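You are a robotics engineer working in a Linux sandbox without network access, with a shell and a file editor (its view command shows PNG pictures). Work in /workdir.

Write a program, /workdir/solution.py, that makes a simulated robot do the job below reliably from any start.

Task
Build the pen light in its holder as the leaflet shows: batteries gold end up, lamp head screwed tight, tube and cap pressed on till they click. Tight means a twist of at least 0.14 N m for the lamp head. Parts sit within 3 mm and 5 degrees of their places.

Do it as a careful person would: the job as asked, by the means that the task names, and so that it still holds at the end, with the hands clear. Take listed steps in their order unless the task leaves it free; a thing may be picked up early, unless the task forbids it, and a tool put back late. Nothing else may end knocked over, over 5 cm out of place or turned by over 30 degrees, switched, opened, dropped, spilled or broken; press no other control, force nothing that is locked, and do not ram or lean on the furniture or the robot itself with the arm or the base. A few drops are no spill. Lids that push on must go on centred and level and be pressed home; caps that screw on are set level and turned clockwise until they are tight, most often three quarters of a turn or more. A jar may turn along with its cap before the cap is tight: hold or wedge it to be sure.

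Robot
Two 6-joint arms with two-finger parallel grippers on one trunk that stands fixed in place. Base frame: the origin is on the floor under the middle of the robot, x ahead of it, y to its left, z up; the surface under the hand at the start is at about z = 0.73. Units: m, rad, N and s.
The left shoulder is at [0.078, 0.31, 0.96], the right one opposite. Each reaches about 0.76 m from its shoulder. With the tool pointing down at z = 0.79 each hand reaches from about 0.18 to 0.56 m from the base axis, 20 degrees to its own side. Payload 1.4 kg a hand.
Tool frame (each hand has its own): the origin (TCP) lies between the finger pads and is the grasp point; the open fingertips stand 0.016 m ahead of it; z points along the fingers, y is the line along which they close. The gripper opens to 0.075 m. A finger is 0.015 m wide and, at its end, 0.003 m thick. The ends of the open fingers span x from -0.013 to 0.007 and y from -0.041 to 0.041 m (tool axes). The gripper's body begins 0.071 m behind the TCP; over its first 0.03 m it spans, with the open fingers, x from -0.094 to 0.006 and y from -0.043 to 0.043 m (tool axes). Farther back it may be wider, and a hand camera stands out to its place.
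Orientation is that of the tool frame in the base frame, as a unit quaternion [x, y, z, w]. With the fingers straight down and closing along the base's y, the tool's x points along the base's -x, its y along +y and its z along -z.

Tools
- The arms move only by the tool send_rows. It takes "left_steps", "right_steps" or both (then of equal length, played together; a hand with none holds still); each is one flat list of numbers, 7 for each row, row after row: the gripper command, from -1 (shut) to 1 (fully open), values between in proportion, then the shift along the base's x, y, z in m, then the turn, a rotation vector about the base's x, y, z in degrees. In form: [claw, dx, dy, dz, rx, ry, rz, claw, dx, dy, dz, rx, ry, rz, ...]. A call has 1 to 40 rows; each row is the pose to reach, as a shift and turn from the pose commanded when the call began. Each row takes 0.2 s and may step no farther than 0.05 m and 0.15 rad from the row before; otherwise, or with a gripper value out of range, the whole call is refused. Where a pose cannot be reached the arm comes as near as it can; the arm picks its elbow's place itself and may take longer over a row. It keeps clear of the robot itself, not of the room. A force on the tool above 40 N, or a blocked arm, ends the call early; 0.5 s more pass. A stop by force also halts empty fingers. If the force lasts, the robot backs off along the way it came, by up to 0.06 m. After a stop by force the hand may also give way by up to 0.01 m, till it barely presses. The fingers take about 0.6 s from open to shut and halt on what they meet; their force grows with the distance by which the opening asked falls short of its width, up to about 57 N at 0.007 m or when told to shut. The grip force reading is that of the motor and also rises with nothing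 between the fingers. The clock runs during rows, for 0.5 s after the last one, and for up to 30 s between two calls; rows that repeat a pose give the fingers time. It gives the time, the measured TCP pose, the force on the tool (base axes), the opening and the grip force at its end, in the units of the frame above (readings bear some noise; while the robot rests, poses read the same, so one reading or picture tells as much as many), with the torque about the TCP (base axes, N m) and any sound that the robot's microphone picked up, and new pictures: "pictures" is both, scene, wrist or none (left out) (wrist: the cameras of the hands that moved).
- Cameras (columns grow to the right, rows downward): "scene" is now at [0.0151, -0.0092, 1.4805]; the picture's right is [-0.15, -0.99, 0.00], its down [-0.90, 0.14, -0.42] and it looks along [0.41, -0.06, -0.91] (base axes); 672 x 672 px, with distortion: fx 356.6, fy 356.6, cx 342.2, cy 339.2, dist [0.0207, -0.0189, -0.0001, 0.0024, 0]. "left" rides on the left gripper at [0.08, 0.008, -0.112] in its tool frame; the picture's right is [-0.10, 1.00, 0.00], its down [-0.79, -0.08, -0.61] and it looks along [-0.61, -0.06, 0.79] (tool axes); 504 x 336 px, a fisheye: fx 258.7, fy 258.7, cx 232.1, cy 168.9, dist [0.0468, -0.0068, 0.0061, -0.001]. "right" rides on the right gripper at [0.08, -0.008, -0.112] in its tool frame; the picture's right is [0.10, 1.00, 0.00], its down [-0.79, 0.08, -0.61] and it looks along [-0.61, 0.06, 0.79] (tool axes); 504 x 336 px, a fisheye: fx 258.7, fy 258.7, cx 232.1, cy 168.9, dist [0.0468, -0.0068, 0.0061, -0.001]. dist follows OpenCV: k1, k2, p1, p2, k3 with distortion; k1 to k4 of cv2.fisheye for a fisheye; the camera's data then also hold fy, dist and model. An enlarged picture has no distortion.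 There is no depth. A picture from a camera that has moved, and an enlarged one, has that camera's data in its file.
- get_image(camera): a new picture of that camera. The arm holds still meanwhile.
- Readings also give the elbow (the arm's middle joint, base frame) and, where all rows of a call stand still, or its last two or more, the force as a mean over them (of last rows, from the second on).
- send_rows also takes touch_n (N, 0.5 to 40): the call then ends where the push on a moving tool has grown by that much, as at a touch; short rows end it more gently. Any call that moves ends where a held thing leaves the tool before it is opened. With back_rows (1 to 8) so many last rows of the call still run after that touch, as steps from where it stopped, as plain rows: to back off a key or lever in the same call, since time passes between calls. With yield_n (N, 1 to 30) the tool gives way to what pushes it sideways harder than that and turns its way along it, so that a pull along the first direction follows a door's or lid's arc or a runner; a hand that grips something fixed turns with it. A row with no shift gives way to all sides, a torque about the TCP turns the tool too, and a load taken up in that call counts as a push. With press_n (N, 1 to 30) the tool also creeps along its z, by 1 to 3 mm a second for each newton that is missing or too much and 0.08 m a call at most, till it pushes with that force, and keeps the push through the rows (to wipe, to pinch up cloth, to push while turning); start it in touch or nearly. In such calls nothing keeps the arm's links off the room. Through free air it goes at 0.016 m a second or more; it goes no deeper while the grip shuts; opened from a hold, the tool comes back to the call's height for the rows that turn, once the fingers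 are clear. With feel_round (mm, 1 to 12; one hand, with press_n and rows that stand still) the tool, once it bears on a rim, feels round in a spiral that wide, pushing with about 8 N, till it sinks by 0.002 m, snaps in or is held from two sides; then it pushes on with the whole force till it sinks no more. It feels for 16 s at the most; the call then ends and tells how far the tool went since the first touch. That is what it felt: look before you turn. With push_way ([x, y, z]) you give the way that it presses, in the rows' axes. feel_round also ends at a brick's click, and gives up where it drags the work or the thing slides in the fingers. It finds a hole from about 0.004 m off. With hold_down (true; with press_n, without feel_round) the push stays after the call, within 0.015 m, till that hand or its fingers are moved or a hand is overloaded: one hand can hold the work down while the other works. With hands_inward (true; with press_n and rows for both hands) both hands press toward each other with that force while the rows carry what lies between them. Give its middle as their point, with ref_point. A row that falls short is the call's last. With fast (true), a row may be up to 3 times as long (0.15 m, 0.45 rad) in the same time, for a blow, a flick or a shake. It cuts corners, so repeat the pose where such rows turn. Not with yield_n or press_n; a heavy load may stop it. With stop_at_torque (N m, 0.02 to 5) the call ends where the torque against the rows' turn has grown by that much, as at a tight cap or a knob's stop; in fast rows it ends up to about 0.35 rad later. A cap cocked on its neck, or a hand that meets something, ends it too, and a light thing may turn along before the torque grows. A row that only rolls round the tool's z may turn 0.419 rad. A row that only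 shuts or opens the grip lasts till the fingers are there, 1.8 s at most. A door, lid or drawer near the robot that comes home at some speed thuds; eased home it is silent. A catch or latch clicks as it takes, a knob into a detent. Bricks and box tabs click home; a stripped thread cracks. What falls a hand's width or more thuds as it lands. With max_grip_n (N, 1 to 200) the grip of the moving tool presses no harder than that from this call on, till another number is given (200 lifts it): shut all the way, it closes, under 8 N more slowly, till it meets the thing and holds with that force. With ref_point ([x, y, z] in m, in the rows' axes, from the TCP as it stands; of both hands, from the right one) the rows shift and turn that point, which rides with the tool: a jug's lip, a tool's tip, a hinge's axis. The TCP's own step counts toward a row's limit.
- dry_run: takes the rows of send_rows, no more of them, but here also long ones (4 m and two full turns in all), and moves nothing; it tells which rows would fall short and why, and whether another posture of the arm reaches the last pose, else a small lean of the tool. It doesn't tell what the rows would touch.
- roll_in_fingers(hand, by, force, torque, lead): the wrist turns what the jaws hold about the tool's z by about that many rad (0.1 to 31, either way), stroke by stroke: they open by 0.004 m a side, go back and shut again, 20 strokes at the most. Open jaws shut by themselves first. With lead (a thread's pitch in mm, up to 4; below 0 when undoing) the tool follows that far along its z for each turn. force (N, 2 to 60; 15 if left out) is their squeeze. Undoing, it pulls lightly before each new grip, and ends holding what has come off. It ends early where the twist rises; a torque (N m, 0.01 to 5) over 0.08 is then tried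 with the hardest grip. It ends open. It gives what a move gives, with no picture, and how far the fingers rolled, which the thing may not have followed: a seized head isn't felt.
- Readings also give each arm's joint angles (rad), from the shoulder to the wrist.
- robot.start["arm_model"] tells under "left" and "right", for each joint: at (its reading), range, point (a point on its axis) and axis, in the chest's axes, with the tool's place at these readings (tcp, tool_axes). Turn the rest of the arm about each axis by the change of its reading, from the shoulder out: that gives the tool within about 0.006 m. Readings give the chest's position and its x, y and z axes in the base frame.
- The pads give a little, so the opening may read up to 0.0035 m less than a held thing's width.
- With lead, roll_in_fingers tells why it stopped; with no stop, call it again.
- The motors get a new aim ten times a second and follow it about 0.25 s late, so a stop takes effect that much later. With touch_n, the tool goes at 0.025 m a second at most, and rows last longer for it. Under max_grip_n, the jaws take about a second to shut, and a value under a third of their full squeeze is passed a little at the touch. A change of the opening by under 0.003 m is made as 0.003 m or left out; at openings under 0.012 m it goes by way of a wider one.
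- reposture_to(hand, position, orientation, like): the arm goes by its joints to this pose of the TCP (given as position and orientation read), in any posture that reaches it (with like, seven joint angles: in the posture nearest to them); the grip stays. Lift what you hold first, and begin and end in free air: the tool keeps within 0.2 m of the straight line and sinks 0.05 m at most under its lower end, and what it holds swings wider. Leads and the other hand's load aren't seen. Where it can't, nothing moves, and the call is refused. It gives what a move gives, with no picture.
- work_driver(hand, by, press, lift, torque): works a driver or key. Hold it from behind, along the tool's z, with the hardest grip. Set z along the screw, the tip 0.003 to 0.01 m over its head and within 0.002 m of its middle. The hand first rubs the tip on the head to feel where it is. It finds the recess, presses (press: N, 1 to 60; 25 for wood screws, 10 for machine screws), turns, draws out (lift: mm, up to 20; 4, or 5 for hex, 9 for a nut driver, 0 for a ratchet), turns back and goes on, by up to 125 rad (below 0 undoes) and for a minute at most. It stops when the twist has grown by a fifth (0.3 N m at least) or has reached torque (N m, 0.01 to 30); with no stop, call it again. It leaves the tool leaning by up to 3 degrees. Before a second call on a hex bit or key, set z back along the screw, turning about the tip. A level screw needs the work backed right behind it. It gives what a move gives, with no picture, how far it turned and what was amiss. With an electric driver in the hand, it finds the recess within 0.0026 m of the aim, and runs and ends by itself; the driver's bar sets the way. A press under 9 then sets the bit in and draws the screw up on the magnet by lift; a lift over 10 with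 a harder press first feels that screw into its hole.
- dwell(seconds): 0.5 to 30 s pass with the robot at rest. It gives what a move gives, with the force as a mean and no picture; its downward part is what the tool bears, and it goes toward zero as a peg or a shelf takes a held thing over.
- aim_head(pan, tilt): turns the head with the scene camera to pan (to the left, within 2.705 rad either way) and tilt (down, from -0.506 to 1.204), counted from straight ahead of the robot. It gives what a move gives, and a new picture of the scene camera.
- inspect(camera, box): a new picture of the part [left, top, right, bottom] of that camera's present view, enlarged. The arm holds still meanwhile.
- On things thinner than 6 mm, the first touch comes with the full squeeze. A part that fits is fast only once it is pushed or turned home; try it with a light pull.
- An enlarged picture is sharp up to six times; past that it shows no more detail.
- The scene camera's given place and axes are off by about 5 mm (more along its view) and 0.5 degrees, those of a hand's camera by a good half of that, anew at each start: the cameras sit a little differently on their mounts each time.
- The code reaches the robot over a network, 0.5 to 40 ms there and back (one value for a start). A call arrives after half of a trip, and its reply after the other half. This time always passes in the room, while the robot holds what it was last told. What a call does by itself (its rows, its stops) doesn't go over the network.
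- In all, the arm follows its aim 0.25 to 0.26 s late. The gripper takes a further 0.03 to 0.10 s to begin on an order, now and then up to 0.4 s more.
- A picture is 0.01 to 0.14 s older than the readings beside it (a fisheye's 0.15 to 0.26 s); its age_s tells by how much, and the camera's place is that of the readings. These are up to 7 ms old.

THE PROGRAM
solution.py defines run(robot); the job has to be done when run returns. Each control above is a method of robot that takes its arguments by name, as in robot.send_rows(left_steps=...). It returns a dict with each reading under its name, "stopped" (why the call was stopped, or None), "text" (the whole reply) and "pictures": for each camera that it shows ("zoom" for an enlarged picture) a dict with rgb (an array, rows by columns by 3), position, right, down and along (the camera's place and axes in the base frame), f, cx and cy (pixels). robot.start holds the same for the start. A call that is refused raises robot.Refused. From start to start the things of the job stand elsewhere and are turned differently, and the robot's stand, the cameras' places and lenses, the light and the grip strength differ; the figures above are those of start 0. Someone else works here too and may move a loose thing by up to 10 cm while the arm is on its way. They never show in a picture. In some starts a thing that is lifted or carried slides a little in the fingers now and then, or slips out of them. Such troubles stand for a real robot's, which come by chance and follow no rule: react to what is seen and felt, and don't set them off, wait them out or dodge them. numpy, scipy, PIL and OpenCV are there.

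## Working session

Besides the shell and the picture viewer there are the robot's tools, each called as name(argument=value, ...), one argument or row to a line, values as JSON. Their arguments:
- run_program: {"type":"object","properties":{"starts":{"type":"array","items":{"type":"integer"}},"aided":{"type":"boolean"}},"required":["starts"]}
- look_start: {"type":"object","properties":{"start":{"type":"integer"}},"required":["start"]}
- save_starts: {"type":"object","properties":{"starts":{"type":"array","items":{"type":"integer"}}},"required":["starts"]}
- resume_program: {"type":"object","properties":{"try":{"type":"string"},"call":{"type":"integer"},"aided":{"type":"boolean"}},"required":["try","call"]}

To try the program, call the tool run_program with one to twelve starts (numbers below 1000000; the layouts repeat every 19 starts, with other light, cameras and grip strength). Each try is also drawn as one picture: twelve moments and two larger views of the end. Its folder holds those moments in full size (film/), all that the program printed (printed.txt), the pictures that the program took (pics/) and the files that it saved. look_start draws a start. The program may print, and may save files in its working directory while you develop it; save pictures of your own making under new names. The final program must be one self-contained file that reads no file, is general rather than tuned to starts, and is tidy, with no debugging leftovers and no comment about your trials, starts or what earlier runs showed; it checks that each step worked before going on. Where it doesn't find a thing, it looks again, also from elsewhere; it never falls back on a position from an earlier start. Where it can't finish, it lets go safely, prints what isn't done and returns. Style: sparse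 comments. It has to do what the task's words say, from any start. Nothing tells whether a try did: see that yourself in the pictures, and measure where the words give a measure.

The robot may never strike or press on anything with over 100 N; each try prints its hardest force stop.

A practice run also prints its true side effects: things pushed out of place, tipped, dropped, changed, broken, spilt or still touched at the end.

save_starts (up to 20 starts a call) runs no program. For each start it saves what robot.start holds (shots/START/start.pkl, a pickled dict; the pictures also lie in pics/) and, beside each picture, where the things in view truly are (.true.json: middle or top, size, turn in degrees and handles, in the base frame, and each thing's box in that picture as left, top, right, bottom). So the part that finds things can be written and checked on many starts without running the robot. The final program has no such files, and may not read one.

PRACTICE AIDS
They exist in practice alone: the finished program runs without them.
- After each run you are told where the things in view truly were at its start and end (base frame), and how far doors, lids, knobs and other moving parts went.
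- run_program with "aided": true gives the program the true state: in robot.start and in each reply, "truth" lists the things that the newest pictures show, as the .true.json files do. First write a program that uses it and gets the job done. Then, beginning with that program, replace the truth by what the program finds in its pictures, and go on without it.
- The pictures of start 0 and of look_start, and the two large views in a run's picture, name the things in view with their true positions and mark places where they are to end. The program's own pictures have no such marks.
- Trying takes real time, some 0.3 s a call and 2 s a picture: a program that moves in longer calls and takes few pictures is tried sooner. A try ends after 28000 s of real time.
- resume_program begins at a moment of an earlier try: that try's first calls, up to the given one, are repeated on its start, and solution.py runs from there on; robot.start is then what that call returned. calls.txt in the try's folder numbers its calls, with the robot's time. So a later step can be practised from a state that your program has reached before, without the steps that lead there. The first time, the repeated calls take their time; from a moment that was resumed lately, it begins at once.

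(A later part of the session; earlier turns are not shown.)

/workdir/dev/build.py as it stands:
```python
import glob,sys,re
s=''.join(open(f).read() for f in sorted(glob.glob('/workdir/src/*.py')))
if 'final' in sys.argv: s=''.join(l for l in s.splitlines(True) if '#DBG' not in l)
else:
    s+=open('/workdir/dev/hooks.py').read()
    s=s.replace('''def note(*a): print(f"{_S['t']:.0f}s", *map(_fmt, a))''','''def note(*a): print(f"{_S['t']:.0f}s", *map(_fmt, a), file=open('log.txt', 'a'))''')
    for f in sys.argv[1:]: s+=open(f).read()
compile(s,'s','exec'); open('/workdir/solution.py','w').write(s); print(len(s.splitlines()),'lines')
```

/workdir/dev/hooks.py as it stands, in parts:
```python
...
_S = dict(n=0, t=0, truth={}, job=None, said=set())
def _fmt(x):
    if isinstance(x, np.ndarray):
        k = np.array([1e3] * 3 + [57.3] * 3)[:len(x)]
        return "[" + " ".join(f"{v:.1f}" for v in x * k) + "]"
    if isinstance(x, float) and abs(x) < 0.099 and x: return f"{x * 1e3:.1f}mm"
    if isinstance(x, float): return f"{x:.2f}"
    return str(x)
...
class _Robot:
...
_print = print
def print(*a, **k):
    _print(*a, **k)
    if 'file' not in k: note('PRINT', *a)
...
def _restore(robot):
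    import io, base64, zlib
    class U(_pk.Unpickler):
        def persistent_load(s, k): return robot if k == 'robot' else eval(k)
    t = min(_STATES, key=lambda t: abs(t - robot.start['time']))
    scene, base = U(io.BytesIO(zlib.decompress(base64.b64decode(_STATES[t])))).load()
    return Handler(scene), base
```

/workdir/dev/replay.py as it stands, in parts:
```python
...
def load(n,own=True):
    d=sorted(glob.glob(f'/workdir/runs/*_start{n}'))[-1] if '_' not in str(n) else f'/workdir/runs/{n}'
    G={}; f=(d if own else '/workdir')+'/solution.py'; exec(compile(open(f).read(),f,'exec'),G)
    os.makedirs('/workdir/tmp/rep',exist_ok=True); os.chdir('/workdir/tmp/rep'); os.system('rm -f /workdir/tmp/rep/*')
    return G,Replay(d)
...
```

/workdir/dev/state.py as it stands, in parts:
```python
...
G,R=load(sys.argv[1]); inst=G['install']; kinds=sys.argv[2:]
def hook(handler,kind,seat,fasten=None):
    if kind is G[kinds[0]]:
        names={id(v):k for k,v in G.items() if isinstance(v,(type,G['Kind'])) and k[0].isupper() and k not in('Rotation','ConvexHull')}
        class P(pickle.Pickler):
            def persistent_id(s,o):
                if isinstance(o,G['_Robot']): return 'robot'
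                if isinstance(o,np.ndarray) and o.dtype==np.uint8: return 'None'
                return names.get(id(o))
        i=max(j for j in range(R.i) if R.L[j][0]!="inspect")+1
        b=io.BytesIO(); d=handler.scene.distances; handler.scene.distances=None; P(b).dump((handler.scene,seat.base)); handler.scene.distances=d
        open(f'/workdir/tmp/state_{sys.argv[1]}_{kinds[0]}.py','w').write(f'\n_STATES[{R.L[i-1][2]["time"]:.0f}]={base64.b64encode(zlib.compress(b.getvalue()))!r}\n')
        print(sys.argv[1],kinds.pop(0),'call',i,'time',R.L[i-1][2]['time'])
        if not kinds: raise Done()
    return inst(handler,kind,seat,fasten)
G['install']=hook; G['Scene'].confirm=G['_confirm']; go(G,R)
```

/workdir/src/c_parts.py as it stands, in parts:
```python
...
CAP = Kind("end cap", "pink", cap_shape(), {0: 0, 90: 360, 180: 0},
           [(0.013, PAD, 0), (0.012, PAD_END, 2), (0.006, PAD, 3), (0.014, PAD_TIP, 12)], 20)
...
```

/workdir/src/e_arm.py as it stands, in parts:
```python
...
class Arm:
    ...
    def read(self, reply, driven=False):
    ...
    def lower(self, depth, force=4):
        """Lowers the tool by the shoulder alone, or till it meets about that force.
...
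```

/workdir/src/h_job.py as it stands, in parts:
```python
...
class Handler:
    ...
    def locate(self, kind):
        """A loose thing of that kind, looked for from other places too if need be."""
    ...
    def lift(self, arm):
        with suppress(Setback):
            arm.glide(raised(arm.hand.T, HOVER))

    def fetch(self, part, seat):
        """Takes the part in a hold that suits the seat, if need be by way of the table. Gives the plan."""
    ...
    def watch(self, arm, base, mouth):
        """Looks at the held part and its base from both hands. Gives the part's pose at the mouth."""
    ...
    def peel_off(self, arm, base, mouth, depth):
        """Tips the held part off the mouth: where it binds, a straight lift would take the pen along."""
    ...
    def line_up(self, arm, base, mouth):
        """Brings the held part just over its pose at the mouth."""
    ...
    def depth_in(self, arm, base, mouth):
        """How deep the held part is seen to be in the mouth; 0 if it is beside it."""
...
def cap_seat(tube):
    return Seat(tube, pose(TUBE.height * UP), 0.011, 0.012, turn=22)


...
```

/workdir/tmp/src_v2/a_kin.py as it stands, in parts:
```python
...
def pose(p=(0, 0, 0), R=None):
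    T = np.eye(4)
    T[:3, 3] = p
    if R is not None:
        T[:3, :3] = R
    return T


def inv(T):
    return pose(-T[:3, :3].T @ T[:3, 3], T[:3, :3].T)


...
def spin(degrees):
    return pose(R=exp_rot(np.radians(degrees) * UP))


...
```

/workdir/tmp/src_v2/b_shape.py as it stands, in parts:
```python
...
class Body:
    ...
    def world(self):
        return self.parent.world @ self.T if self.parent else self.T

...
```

```bash
cd /workdir; dev/s; dev/g 8 "GAUGE|PROUD|pressed 3"; dev/g 11 "GAUGE|PROUD|PRINT"
```

```text
051_start11 
  11s bat L 0.0 52: m2 w9.2 m10 d7.1 d15.7 g1/.15/.0 
  105s bat R 0.0 20: <the fingers don't get round the battery.> 
  137s bat R 0.0 20: m4 w9.7 m7 d6.3 d22.4 g1/.94/.0 
  208s bat R 0.0 12: m4 w9.7 m6 d10.2 g1/.98/1 
  284s head R 0.1 40: m2 w37.0 m8 d5.7 f0.08 tw15:0.24>0.26 0.23 0.32 0.28 0.30 0.40 ok[0.1 -0.1 -11.9] 
  739s tube R 0.2 -44: m3 w33.0 m6 d0.4 d0.5 m9 d5.6 ok[-0.4 0.1 24.8] 
  868s cap R 0.1 24: m2 w38.4 
  897s steady L 6.9mm: m15 d-0.9 d-3.0 m7 d-1.2 d-4.2 m6 d-1.6 d-3.1 m9 d6.3 d10.5 
  1158s tube - L 0.0 -92: m4 w33.3 
  1233s tube L 0.0 80: m3 w32.8 m5 d6.2 F3 ok[-0.5 0.3 24.8] 
  1307s cap R 0.7 24: m1 w38.4 <the end cap slipped out of the fingers.> ok[-0.3 -0.0 24.0] <no end cap is to be seen.> ok[-0.5 0.2 21.7] <no end cap is to be seen.> ok[-0.6 0.3 24.8] <no end cap is to be seen.> <Stopped: neither end of the clear tube takes the end cap. Not fitted: clear tube, pink lin> 1429s
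051_start8 
  12s bat R 0.0 28: m2 w9.4 <the battery slipped out of the fingers.> g0/0/.0 NOT[7.5 0.0 -40.0] 
  58s bat R 0.0 24: m2 w9.5 m8 d7.7 d22.7 g1/.1/.0 
  144s bat R 0.0 24: m1 w9.5 m7 d8.9 d20.5 g1/1/.0 
  220s bat R 0.0 24: m1 w9.5 m9 d8.6 d22.1 g1/1/1 
  304s head R 0.0 24: m2 w37.2 m9 d5.9 f0.05 tw15:0.26>0.25 0.26 0.28 0.30 0.17 ok[0.1 -0.1 -12.1] 
  761s tube L 4.3 -56 R 0.8 -120: !v57r <the clear tube is not where it was.> 
  810s tube R 0.0 72: m2 w33.5 m8 d1.4 d-1.6 m7 d5.6 ok[-0.2 -0.3 21.9] 
  928s cap L 0.2 48: m2 w38.6 
  964s steady R 1.98: m13 d9.1 d11.1 
  1143s tube - L 0.0 -96: m3 w33.2 
  1216s tube L 0.0 76: m5 w32.6 m9 d6.0 F3 ok[-0.3 0.1 24.7] 
  1315s cap R 0.1 32: m3 w38.5 
  1348s steady L 0.19: m11 d2.4 d-0.4 m8 d-1.1 d-2.2 m3 d-0.5 d-1.9 m8 d9.7 d9.9 F14 ok[-0.3 0.3 22.9] 
  1634s liner R 1.4 48: m5 w27.7 m8 d0.3 d-0.1 m5 d7.1 d72.1 ok[-0.9 0.3 7.7] 
  1750s cap R 0.4 32: m2 w38.5 m5 d0.3 d-1.3 m12 d-0.2 d-2.7 m5 d-0.1 d-2.5 m4 d9.4 F12 ok[-0.3 0.0 100.6] <The pen light is built.> 1956s
1007s GAUGE tube [0.0 0.0 -112.0 -0.0 0.0] [-0.1 -1.0 -112.7 0.6 -0.2 0.1] [-0.2, -1.6, -1.7]
1060s GAUGE in [-0.2 -0.3 -6.0 0.6 0.9 -23.3] [-0.2 -0.1 -111.1 1.7 0.1 0.1] [-1.5, 1.5, 0.3]
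1063s pressed 3 [0.8 0.6 4.5]
1063s GAUGE push [0.1 -1.2 -8.4 -0.3 0.2 -23.3] [-0.3 -0.3 -111.1 1.7 0.1 0.1] [-3.9, 3.1, -0.3]
1065s GAUGE relax [-0.0 0.0 -7.7 0.2 1.1 -23.3] [-0.3 -0.2 -111.1 1.7 0.1 0.1] [0.1, -0.9, 0.5]
1067s GAUGE open [0.0 0.0 -7.9 -0.1 0.8 -23.3] [-0.3 -0.3 -111.1 1.7 0.1 0.1] [0.0, 0.5, -0.3]
1069s GAUGE shut [-0.0 0.0 -7.8 -0.1 0.8 -23.3] [-0.3 -0.3 -111.1 1.7 0.1 0.1] [0.7, -0.6, 0.3]
1073s GAUGE off [-0.2 1.1 -109.2 0.7 0.1 0.1] [-0.3 -0.7 -111.2 0.4 0.2 0.2] [-3.3, 3.4, -1.7]
1143s PROUD 4.2 TRUE tube [535, -50, 890] y147 t180 cap [319, -336, 739] y148 t0
1374s GAUGE tube [0.0 0.0 -112.0 -0.0 -0.0] [0.6 -2.6 -112.1 1.3 -0.0 -0.1] [0.7, 0.5, -2.2]
1514s GAUGE in [0.2 -0.7 -10.6 5.3 0.1 20.3] [0.2 -1.2 -113.6 4.0 0.5 0.8] [-3.9, -1.8, 0.5]
1516s pressed 3 [1.1 -4.8 7.2]
1516s GAUGE push [0.4 -0.5 -11.0 4.7 -0.9 20.3] [0.2 -1.3 -113.6 3.8 0.6 1.1] [-4.1, -3.2, 2.2]
1518s GAUGE relax [0.5 -0.4 -11.0 4.6 -0.8 20.3] [0.2 -1.3 -113.6 3.8 0.5 1.1] [-1.9, -1.5, 1.2]
1520s GAUGE open [0.5 -0.7 -11.6 4.8 -1.9 20.3] [0.2 -1.2 -113.6 3.8 0.4 1.0] [2.6, 2.2, 1.0]
1522s GAUGE shut [0.6 -0.8 -11.5 4.9 -1.8 20.3] [0.2 -1.2 -113.6 3.8 0.4 1.0] [2.2, 0.9, 0.8]
1528s GAUGE off [-0.6 3.5 -112.6 2.0 0.4 0.9] [0.2 -1.2 -113.6 3.7 0.4 1.1] [-5.3, -2.1, -2.5]
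1569s PROUD 1.2 TRUE tube [535, -49, 890] y-24 t0 cap [349, -84, 739] y110 t0
128s PRINT Looking again: the fingers don't get round the battery.
935s GAUGE tube [-0.0 0.0 -112.0 0.0 0.0] [-0.9 0.3 -115.7 -0.7 -0.1 0.7] [-0.9, 0.9, -0.5]
1095s GAUGE in [-3.6 4.9 -11.2 1.9 3.0 10.9] [-1.8 0.8 -116.1 0.5 1.6 3.1] [-3.1, -1.9, -0.9]
1098s GAUGE push [-3.9 5.3 -15.8 1.7 3.2 11.1] [-5.6 4.7 -116.6 -0.6 1.0 3.2] [-5.5, -1.8, -0.1]
1100s GAUGE relax [-4.0 5.3 -15.9 1.8 3.1 11.2] [-5.7 4.8 -116.6 -0.6 1.0 3.2] [-0.6, -0.2, 0.2]
1102s GAUGE open [-2.3 3.5 -15.9 -0.9 2.0 11.1] [-5.7 4.8 -116.7 -0.5 1.0 3.2] [-0.1, -0.5, -0.4]
1104s GAUGE shut [-3.4 5.0 -16.8 1.3 2.7 11.1] [-5.5 4.6 -116.6 -0.6 1.0 3.2] [-0.8, 0.4, 0.4]
1109s GAUGE off [-4.7 3.9 -115.0 -1.0 -0.1 3.3] [-2.1 1.4 -115.3 0.8 1.0 3.3] [-5.6, -1.3, -3.1]
1158s PROUD -3.8 TRUE tube [535, -150, 890] y-97 t180 cap [425, -244, 739] y109 t0
1334s PRINT Looking again: the end cap slipped out of the fingers.
1372s PRINT Looking again: no end cap is to be seen.
1401s PRINT Looking again: no end cap is to be seen.
1429s PRINT Looking again: no end cap is to be seen.
1429s PRINT Stopped: neither end of the clear tube takes the end cap. Not fitted: clear tube, pink liner, end cap.
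```

```bash
cd /workdir; ls runs/051_start8/g*.jpg | wc -l; ls runs/051_start11/g*.jpg | wc -l; python3 -c "
from PIL import Image
L=[(8,1),(8,3),(8,11),(8,17),(8,27),(11,1),(11,3),(11,11),(11,12)]
o=Image.new('RGB',(1500,1500))
for i,(s,n) in enumerate(L): o.paste(Image.open(f'runs/051_start{s}/g{n:03}.jpg').resize((500,500)),(500*(i%3),500*(i//3)))
o.save('tmp/a.png')
"
```

```text
32
16
```

View /workdir/tmp/a.png

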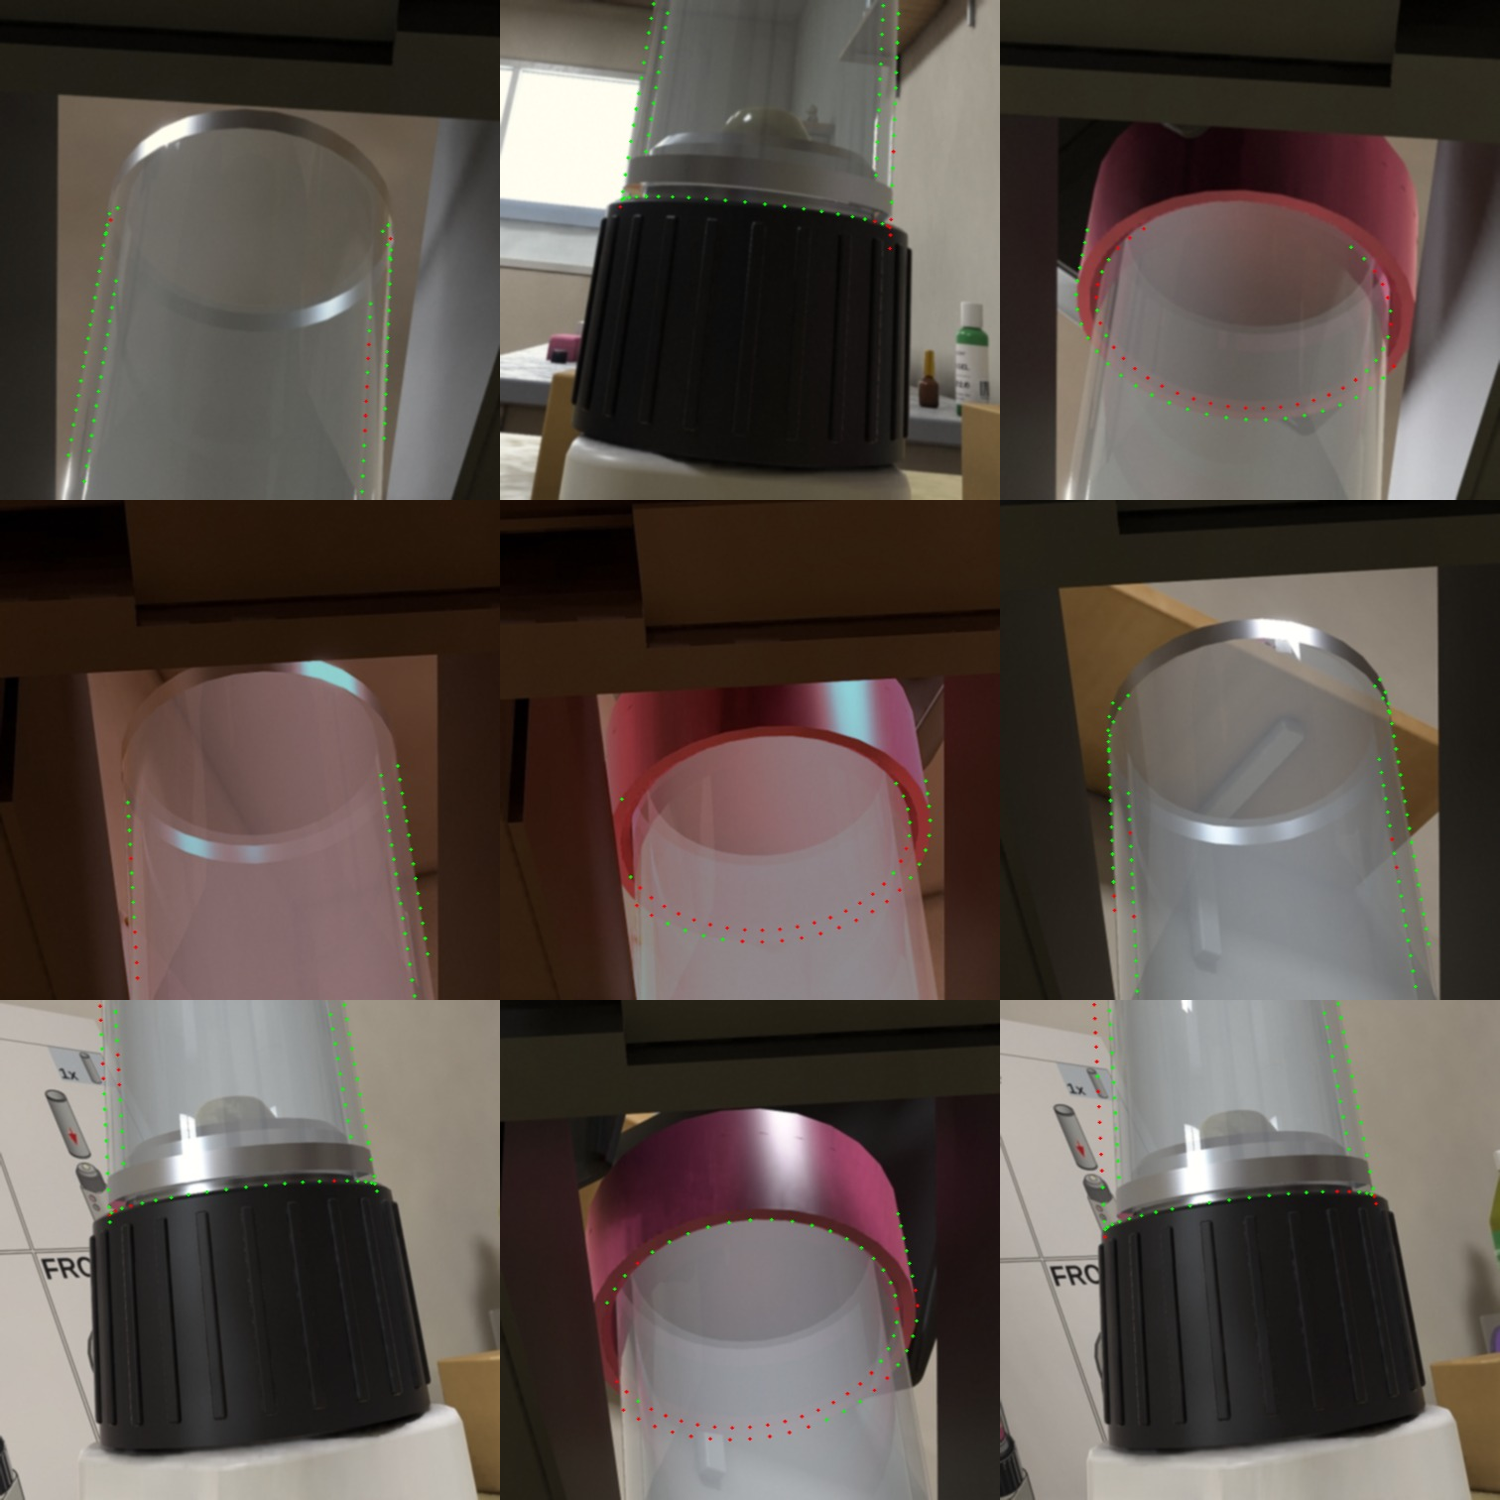

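```bash
cd /workdir; grep -h "TRUE" runs/*/log.txt | grep "cap \[[-0-9, ]*, 94[0-9]\]" | cut -c1-150 | tail; cat dev/exp15.py | head -40; sed -i 's/def hook(handler,kind,seat,fasten=None):/def hook(handler,kind,seat,*a,**kw):/; s/return inst(handler,kind,seat,fasten)/return inst(handler,kind,seat,*a,**kw)/' dev/state.py; time python3 dev/state.py 051_start8 TUBE CAP
```

```text
896s pressed 3 [0.5 -0.0 -11.4 -1.1 1.1 -0.1] [-2.7, -1.5, 4.4] [5, -25, 5, 7, -3, -9] TRUE  cap [536, -100, 944] y-149 t2 grip [535, -100, 778] y-90 
897s pressed 6 [2.0 0.6 -12.2 -1.1 1.1 -0.1] [-4.9, -1.7, 6.5] [5, -18, -2, 7, -3, -9] TRUE  cap [538, -99, 943] y-149 t2 grip [536, -100, 778] y-90 t
899s pressed 9 [1.7 0.4 -14.1 -1.2 1.4 -0.1] [-1.1, -1.5, 11.4] [5, -14, -3, 9, -3, -9] TRUE  cap [538, -99, 943] y-149 t1 grip [536, -100, 778] y-90 
900s pressed 12 [0.1 -0.2 -15.9 -1.4 1.9 -0.1] [-1.9, -1.1, 14.7] [5, -12, -3, 16, -3, -9] TRUE  cap [538, -99, 943] y-149 t2 grip [536, -100, 778] y-
902s pressed 15 [-0.8 0.4 -16.9 -1.2 2.1 0.1] [-2.4, -1.3, 17.1] [5, -11, -2, 17, 2, -9] TRUE  cap [538, -99, 942] y-149 t1 grip [536, -100, 778] y-90
1104s TRUE tube [535, -150, 890] y-97 t180 cap [535, -150, 943] y113 t0
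1069s TRUE tube [535, -50, 890] y147 t179 cap [536, -50, 943] y-165 t1
1522s TRUE tube [535, -49, 890] y-24 t1 cap [536, -49, 945] y95 t1
1956s TRUE tube [535, -50, 889] y-24 t0 iner [534, -50, 890] y67 t0 cap [535, -50, 942] y95 t0

def run(robot):
    robot=_Robot(robot); H,tube=_restore(robot); S=H.scene
    for a in S.arms: a.friction=a.friction.copy(); a.friction[1]=FRICTION[1]; a.sag[1]=SAG[1]
    def tr():
        t=_S['truth']; t=t['things'] if isinstance(t,dict) else t; x={y['name']:y for y in t}
        return x['pink liner']['yaw']-x['clear tube']['yaw'], x['clear tube']['yaw'],x['clear tube']['centre'][2]
    try:
        seat=Seat(tube, pose(TUBE.height * UP), 0.07, 0.104,0)
        plan=H.fetch(H.locate(LINER),seat); arm=plan.arm; base=tube
        centred = pose(seat.mouth[:3, 3], seat.base.world[:3, :3].T @ plan.goal[:3, :3])
        for sp,ax,sq in ((-6,0,20),(-3,1,20),(0,0,10),(-6,1,10),(-8,0,20),(2,1,20)):
            mouth=spin(sp)@centred
            H.line_up(arm,base,mouth); T=H.watch(arm,base,mouth)
            arm.lower(T[2,3]+0.006,force=1)
            def look(w):
                d=H.depth_in(arm,base,mouth); T=inv(base.world@pose(mouth[:3,3]))@arm.held.world
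                _print(w,tr(),_fmt(T[:3,3]),_fmt(T[:2,2]*.0573),mrad(arm.aim-arm.q)); return d
            d=look(sp); arm.set_jaws(0,sq)
            axis=[seat.inward(arm),np.cross(UP,seat.inward(arm))][ax]
            for k in range(3):
                if d>.003: break
                arm.slide(moved(arm.held.world,np.r_[0,0,.002,np.radians(4)*axis])@inv(arm.held.T)); look(' tilt')
                if (inv(base.world)@arm.held.world)[2,2]<np.cos(.06): break
            arm.glide(raised(arm.hand.T,max(d,0)+0.008)); look(' up')
            if tr()[2]>.891: break
    except Exception: _print(_tb.format_exc()[-200:])
Looking again: the battery slipped out of the fingers.
Traceback (most recent call last):
  File "/workdir/runs/051_start8/solution.py", line 1824, in run
    try: _run(_Robot(robot))
         ~~~~^^^^^^^^^^^^^^^
  File "/workdir/runs/051_start8/solution.py", line 1742, in run
    tube = done(fit_tube(handler, Seat(head, pose(0.0315 * UP), 0.007, 0.0075)))
                ~~~~~~~~^^^^^^^^^^^^^^^^^^^^^^^^^^^^^^^^^^^^^^^^^^^^^^^^^^^^^^^
  File "/workdir/runs/051_start8/solution.py", line 1713, in fit_tube
    tube = install(handler, TUBE, seat, part=tube)
  File "/workdir/dev/state.py", line 15, in hook
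    open(f'/workdir/tmp/state_{sys.argv[1]}_{kinds[0]}.py','w').write(f'\n_STATES[{R.L[i-1][2]["time"]:.0f}]={base64.b64encode(zlib.compress(b.getvalue()))!r}\n')
                                                                                   ~~~~~~~~~~~^^^^^^^^
KeyError: 'time'

real	0m29.423s
user	0m36.433s
sys	0m0.489s
```

```bash
cd /workdir; sed -i 's/if R.L\[j\]\[0\]!="inspect"/if R.L[j][0] not in ("inspect","get_image")/' dev/state.py; time python3 dev/state.py 051_start8 TUBE CAP 2>&1 | grep call; cat > dev/exp17.py <<'E'

def run(robot):
    robot=_Robot(robot); H,tube=_restore(robot); S=H.scene
    def tr():
        robot.get_image(camera='scene'); t=_S['truth']; t=t['things'] if isinstance(t,dict) else t; x={y['name']:y for y in t}
        return (round(x['end cap']['yaw']-x['clear tube']['yaw'])%90, x['clear tube']['yaw'],x['clear tube']['centre'][2]) if 'end cap' in x else (0,0,0)
    try:
        seat=cap_seat(tube)
        plan=H.fetch(H.locate(CAP),seat); arm=plan.arm; base=tube; part=arm.held
        centred = pose(seat.mouth[:3, 3], seat.base.world[:3, :3].T @ plan.goal[:3, :3])
        for sp in range(6,-33,-3):
            mouth=centred@spin(sp)
            H.line_up(arm,base,mouth); T=H.watch(arm,base,mouth); T0=inv(base.world@seat.mouth)@part.world
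            arm.lower(T[2,3]+0.006,force=1.5)
            d=H.depth_in(arm,base,mouth); T=inv(base.world@seat.mouth)@part.world
            _print(sp,tr(),_fmt(T0[:3,3]),_fmt(T[:3,3]),_fmt(T[:2,2]*.0573))
            if d>.003: H.lift(arm)
            else: H.peel_off(arm,base,mouth,d)
            if tr()[2]>.891: break
    except Exception: _print(_tb.format_exc()[-200:])
E
python3 dev/build.py tmp/state_051_start8_CAP.py dev/exp17.py; grep -n "" runs/051_start8/calls.txt | sed -n '1,3p'
```

```text
051_start8 TUBE call 340 time 760.6
051_start8 CAP call 866 time 1750.4
1856 lines
1:1 1.1 s aim_head
2:2 1.2 s inspect
3:3 6.4 s send_rows
real	2m37.588s
user	3m13.535s
sys	0m0.801s
```

resume_program(
  try="051_start8",
  call=866,
  aided=true,
)

```text
start 8: the program ran to its end; ended at 2318 s after 364 calls; force stops 0; side effects: pen cap is still touched; picture: runs/052_start8/film.png
truly, at the start (base frame, m): slim battery middle [0.399, 0.156, 0.757], turned -52.0 degrees; slim battery middle [0.423, 0.125, 0.757], turned -52.0 degrees; slim battery middle [0.448, 0.093, 0.757], turned -52.0 degrees; pink liner middle [0.685, -0.092, 0.78], turned 57.0 degrees; lamp head middle [0.623, -0.203, 0.748], turned 30.0 degrees; clear tube middle [0.483, -0.172, 0.747], turned 175.0 degrees; end cap middle [0.413, -0.019, 0.739], turned 171.0 degrees; battery block middle [0.423, 0.125, 0.739], turned -52.0 degrees; blue liner middle [0.49, -0.28, 0.79], turned -90.0 degrees; pen light grip middle [0.535, -0.05, 0.777], turned -90.0 degrees; peg block middle [0.535, -0.28, 0.744], turned -90.0 degrees; small parcel middle [0.555, 0.42, 0.76], turned -6.0 degrees
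truly, at the end (base frame, m): slim battery middle [0.543, -0.049, 0.803], turned -83.0 degrees; slim battery middle [0.53, -0.044, 0.803], turned -87.0 degrees; slim battery middle [0.531, -0.057, 0.803], turned -77.0 degrees; pink liner middle [0.534, -0.05, 0.89], turned 66.0 degrees; lamp head middle [0.535, -0.05, 0.827], turned 58.0 degrees; clear tube middle [0.535, -0.05, 0.889], turned -24.0 degrees; end cap middle [0.536, -0.049, 0.983], turned 87.0 degrees; pen light grip middle [0.535, -0.05, 0.777], turned -90.0 degrees; blue liner middle [0.49, -0.28, 0.79], turned -90.0 degrees; battery block middle [0.421, 0.123, 0.739], turned -51.0 degrees; small parcel middle [0.555, 0.42, 0.76], turned -6.0 degrees; peg block middle [0.535, -0.28, 0.744], turned -90.0 degrees; leaflet middle [0.913, -0.105, 0.863], turned -88.0 degrees
6 (56, -24.0, 0.889) [-0.4 0.1 3.2] [-0.4 -0.2 -10.5] [0.8 0.2]
3 (53, -24.0, 0.889) [0.1 0.4 0.2] [0.1 0.4 0.2] [-0.2 -0.0]
0 (51, -24.0, 0.889) [-0.0 0.3 3.8] [-0.6 0.1 -10.5] [0.4 0.7]
-3 (47, -24.0, 0.889) [0.3 -0.3 0.1] [0.3 -0.3 0.1] [-0.4 0.1]
-6 (45, -24.0, 0.889) [-0.0 -0.2 -1.8] [-0.1 -0.2 -6.3] [0.4 0.3]
-9 (42, -24.0, 0.889) [-0.1 -0.3 1.4] [-0.1 -0.3 0.2] [-0.9 0.0]
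-12 (38, -24.0, 0.889) [0.2 0.3 3.5] [-0.1 0.2 -5.3] [0.4 0.6]
-15 (36, -24.0, 0.889) [0.3 0.1 4.5] [-0.1 -0.1 -10.1] [0.9 1.0]
-18 (32, -24.0, 0.889) [0.3 0.0 0.8] [0.2 0.0 0.1] [-0.4 0.4]
-21 (30, -24.0, 0.889) [0.1 0.1 1.8] [-0.2 0.1 -8.2] [0.7 0.5]
-24 (27, -24.0, 0.889) [-0.3 0.1 -0.4] [-0.4 0.1 -4.8] [0.0 0.3]
-27 (24, -24.0, 0.889) [0.6 0.3 1.5] [1.3 0.6 0.5] [-1.0 -0.3]
-30 (21, -24.0, 0.889) [-0.2 0.0 1.4] [-0.4 -0.1 -5.6] [0.5 0.1]
```

```bash
cd /workdir; python3 -c "
from PIL import Image, ImageOps
import pickle,numpy as np
L=[(8,3),(8,19),(11,3),(8,12),(8,28),(11,12)]
o=Image.new('RGB',(1500,560))
for i,(s,n) in enumerate(L):
    d=pickle.load(open(f'runs/051_start{s}/g{n:03}.pkl','rb')); im=d['rgb'].astype(float)[::-1,::-1]; im=im/np.percentile(im.reshape(-1,3),90,axis=0)*220
    o.paste(Image.fromarray(np.clip(im,0,255).astype(np.uint8)).crop((80,90,430,286)).resize((500,280),Image.BICUBIC),(500*(i%3),280*(i//3)))
o.save('tmp/a.png')
"
```

```text
(no output)
```

View /workdir/tmp/a.png

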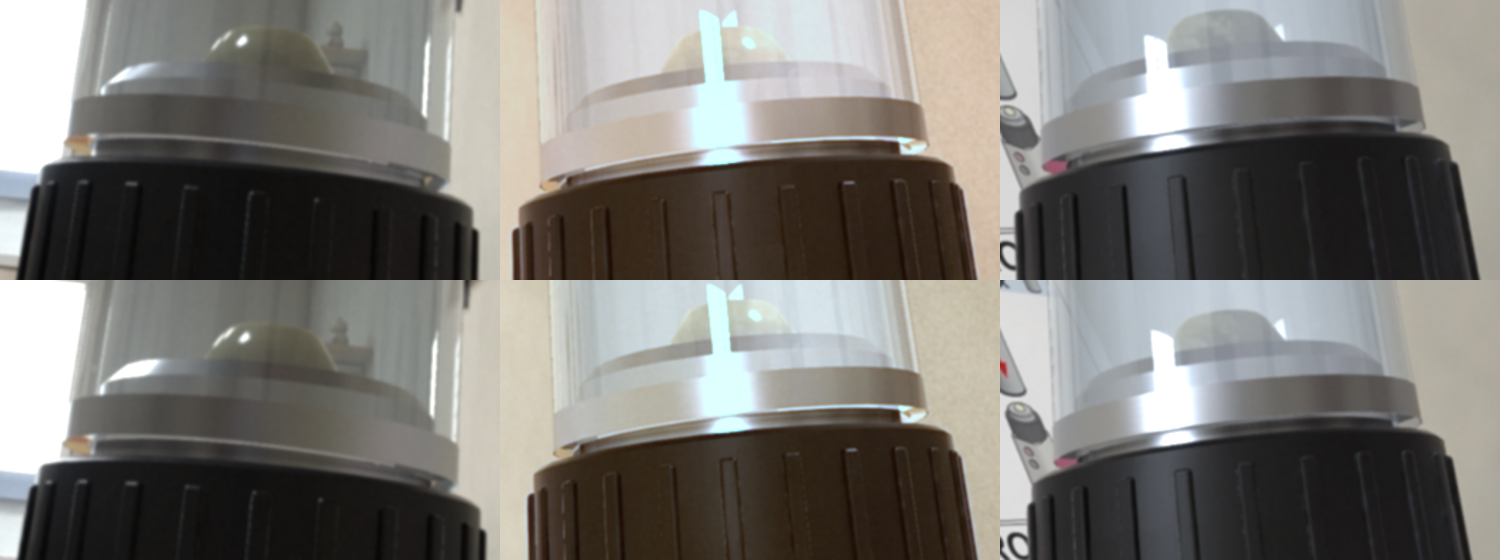

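```bash
cd /workdir; python3 - <<'E'
import glob,re
for f in sorted(glob.glob('runs/*/log.txt')):
    L=open(f).read().split('\n'); n=0; o=[]; t0=0
    for l in L:
        w=l.split()
        if len(w)>1 and w[1]=='width': n+=1; t0=int(w[0][:-1])
        if 'PRINT' in l and ('slipped' in l or 'shifted' in l or 'not where' in l): o.append(f"#{n}+{int(w[0][:-1])-t0}s:{' '.join(w[5:9])}")
    if n>=5: print(f.split('/')[1],n,*o)
E
ls runs/051_start11/pics/*zoom.png | tail -12; ls runs/051_start11/film
```

```text
022_start1 7
022_start6 7
023_start6 7
025_start1 7
025_start3 9
028_start14 8
029_start0 11
029_start2 7
029_start4 8 #7+2s:pink liner slipped out #8+10s:pink liner has shifted
029_start5 12 #4+412s:clear tube is not
029_start6 7 #3+58s:lamp head is not #5+5s:clear tube slipped out
029_start7 12 #3+55s:lamp head is not
041_start5 5
043_start5 7
049_start8 9 #5+4s:clear tube slipped out
051_start11 9 #9+8s:end cap slipped out
051_start8 12 #1+3s:battery slipped out of #5+471s:clear tube is not
runs/051_start11/pics/742_zoom.png
runs/051_start11/pics/745_zoom.png
runs/051_start11/pics/748_zoom.png
runs/051_start11/pics/752_zoom.png
runs/051_start11/pics/755_zoom.png
runs/051_start11/pics/756_zoom.png
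runs/051_start11/pics/757_zoom.png
runs/051_start11/pics/758_zoom.png
runs/051_start11/pics/760_zoom.png
runs/051_start11/pics/763_zoom.png
runs/051_start11/pics/768_zoom.png
runs/051_start11/pics/771_zoom.png
00_0s.png
01_51s.png
02_94s.png
03_157s.png
04_251s.png
05_373s.png
06_533s.png
07_739s.png
08_868s.png
09_1071s.png
10_1220s.png
11_1429s.png
```

```bash
cd /workdir; python3 -c "
from PIL import Image
import glob
fs=['runs/051_start11/pics/%s_zoom.png'%n for n in (758,760,763,768,771)]+['runs/051_start8/pics/000_left.png']
o=Image.new('RGB',(1500,1000))
for i,f in enumerate(fs): o.paste(Image.open(f).resize((500,500)),(500*(i%3),500*(i//3)))
o.save('tmp/a.png')
"
```

```text
(no output)
```

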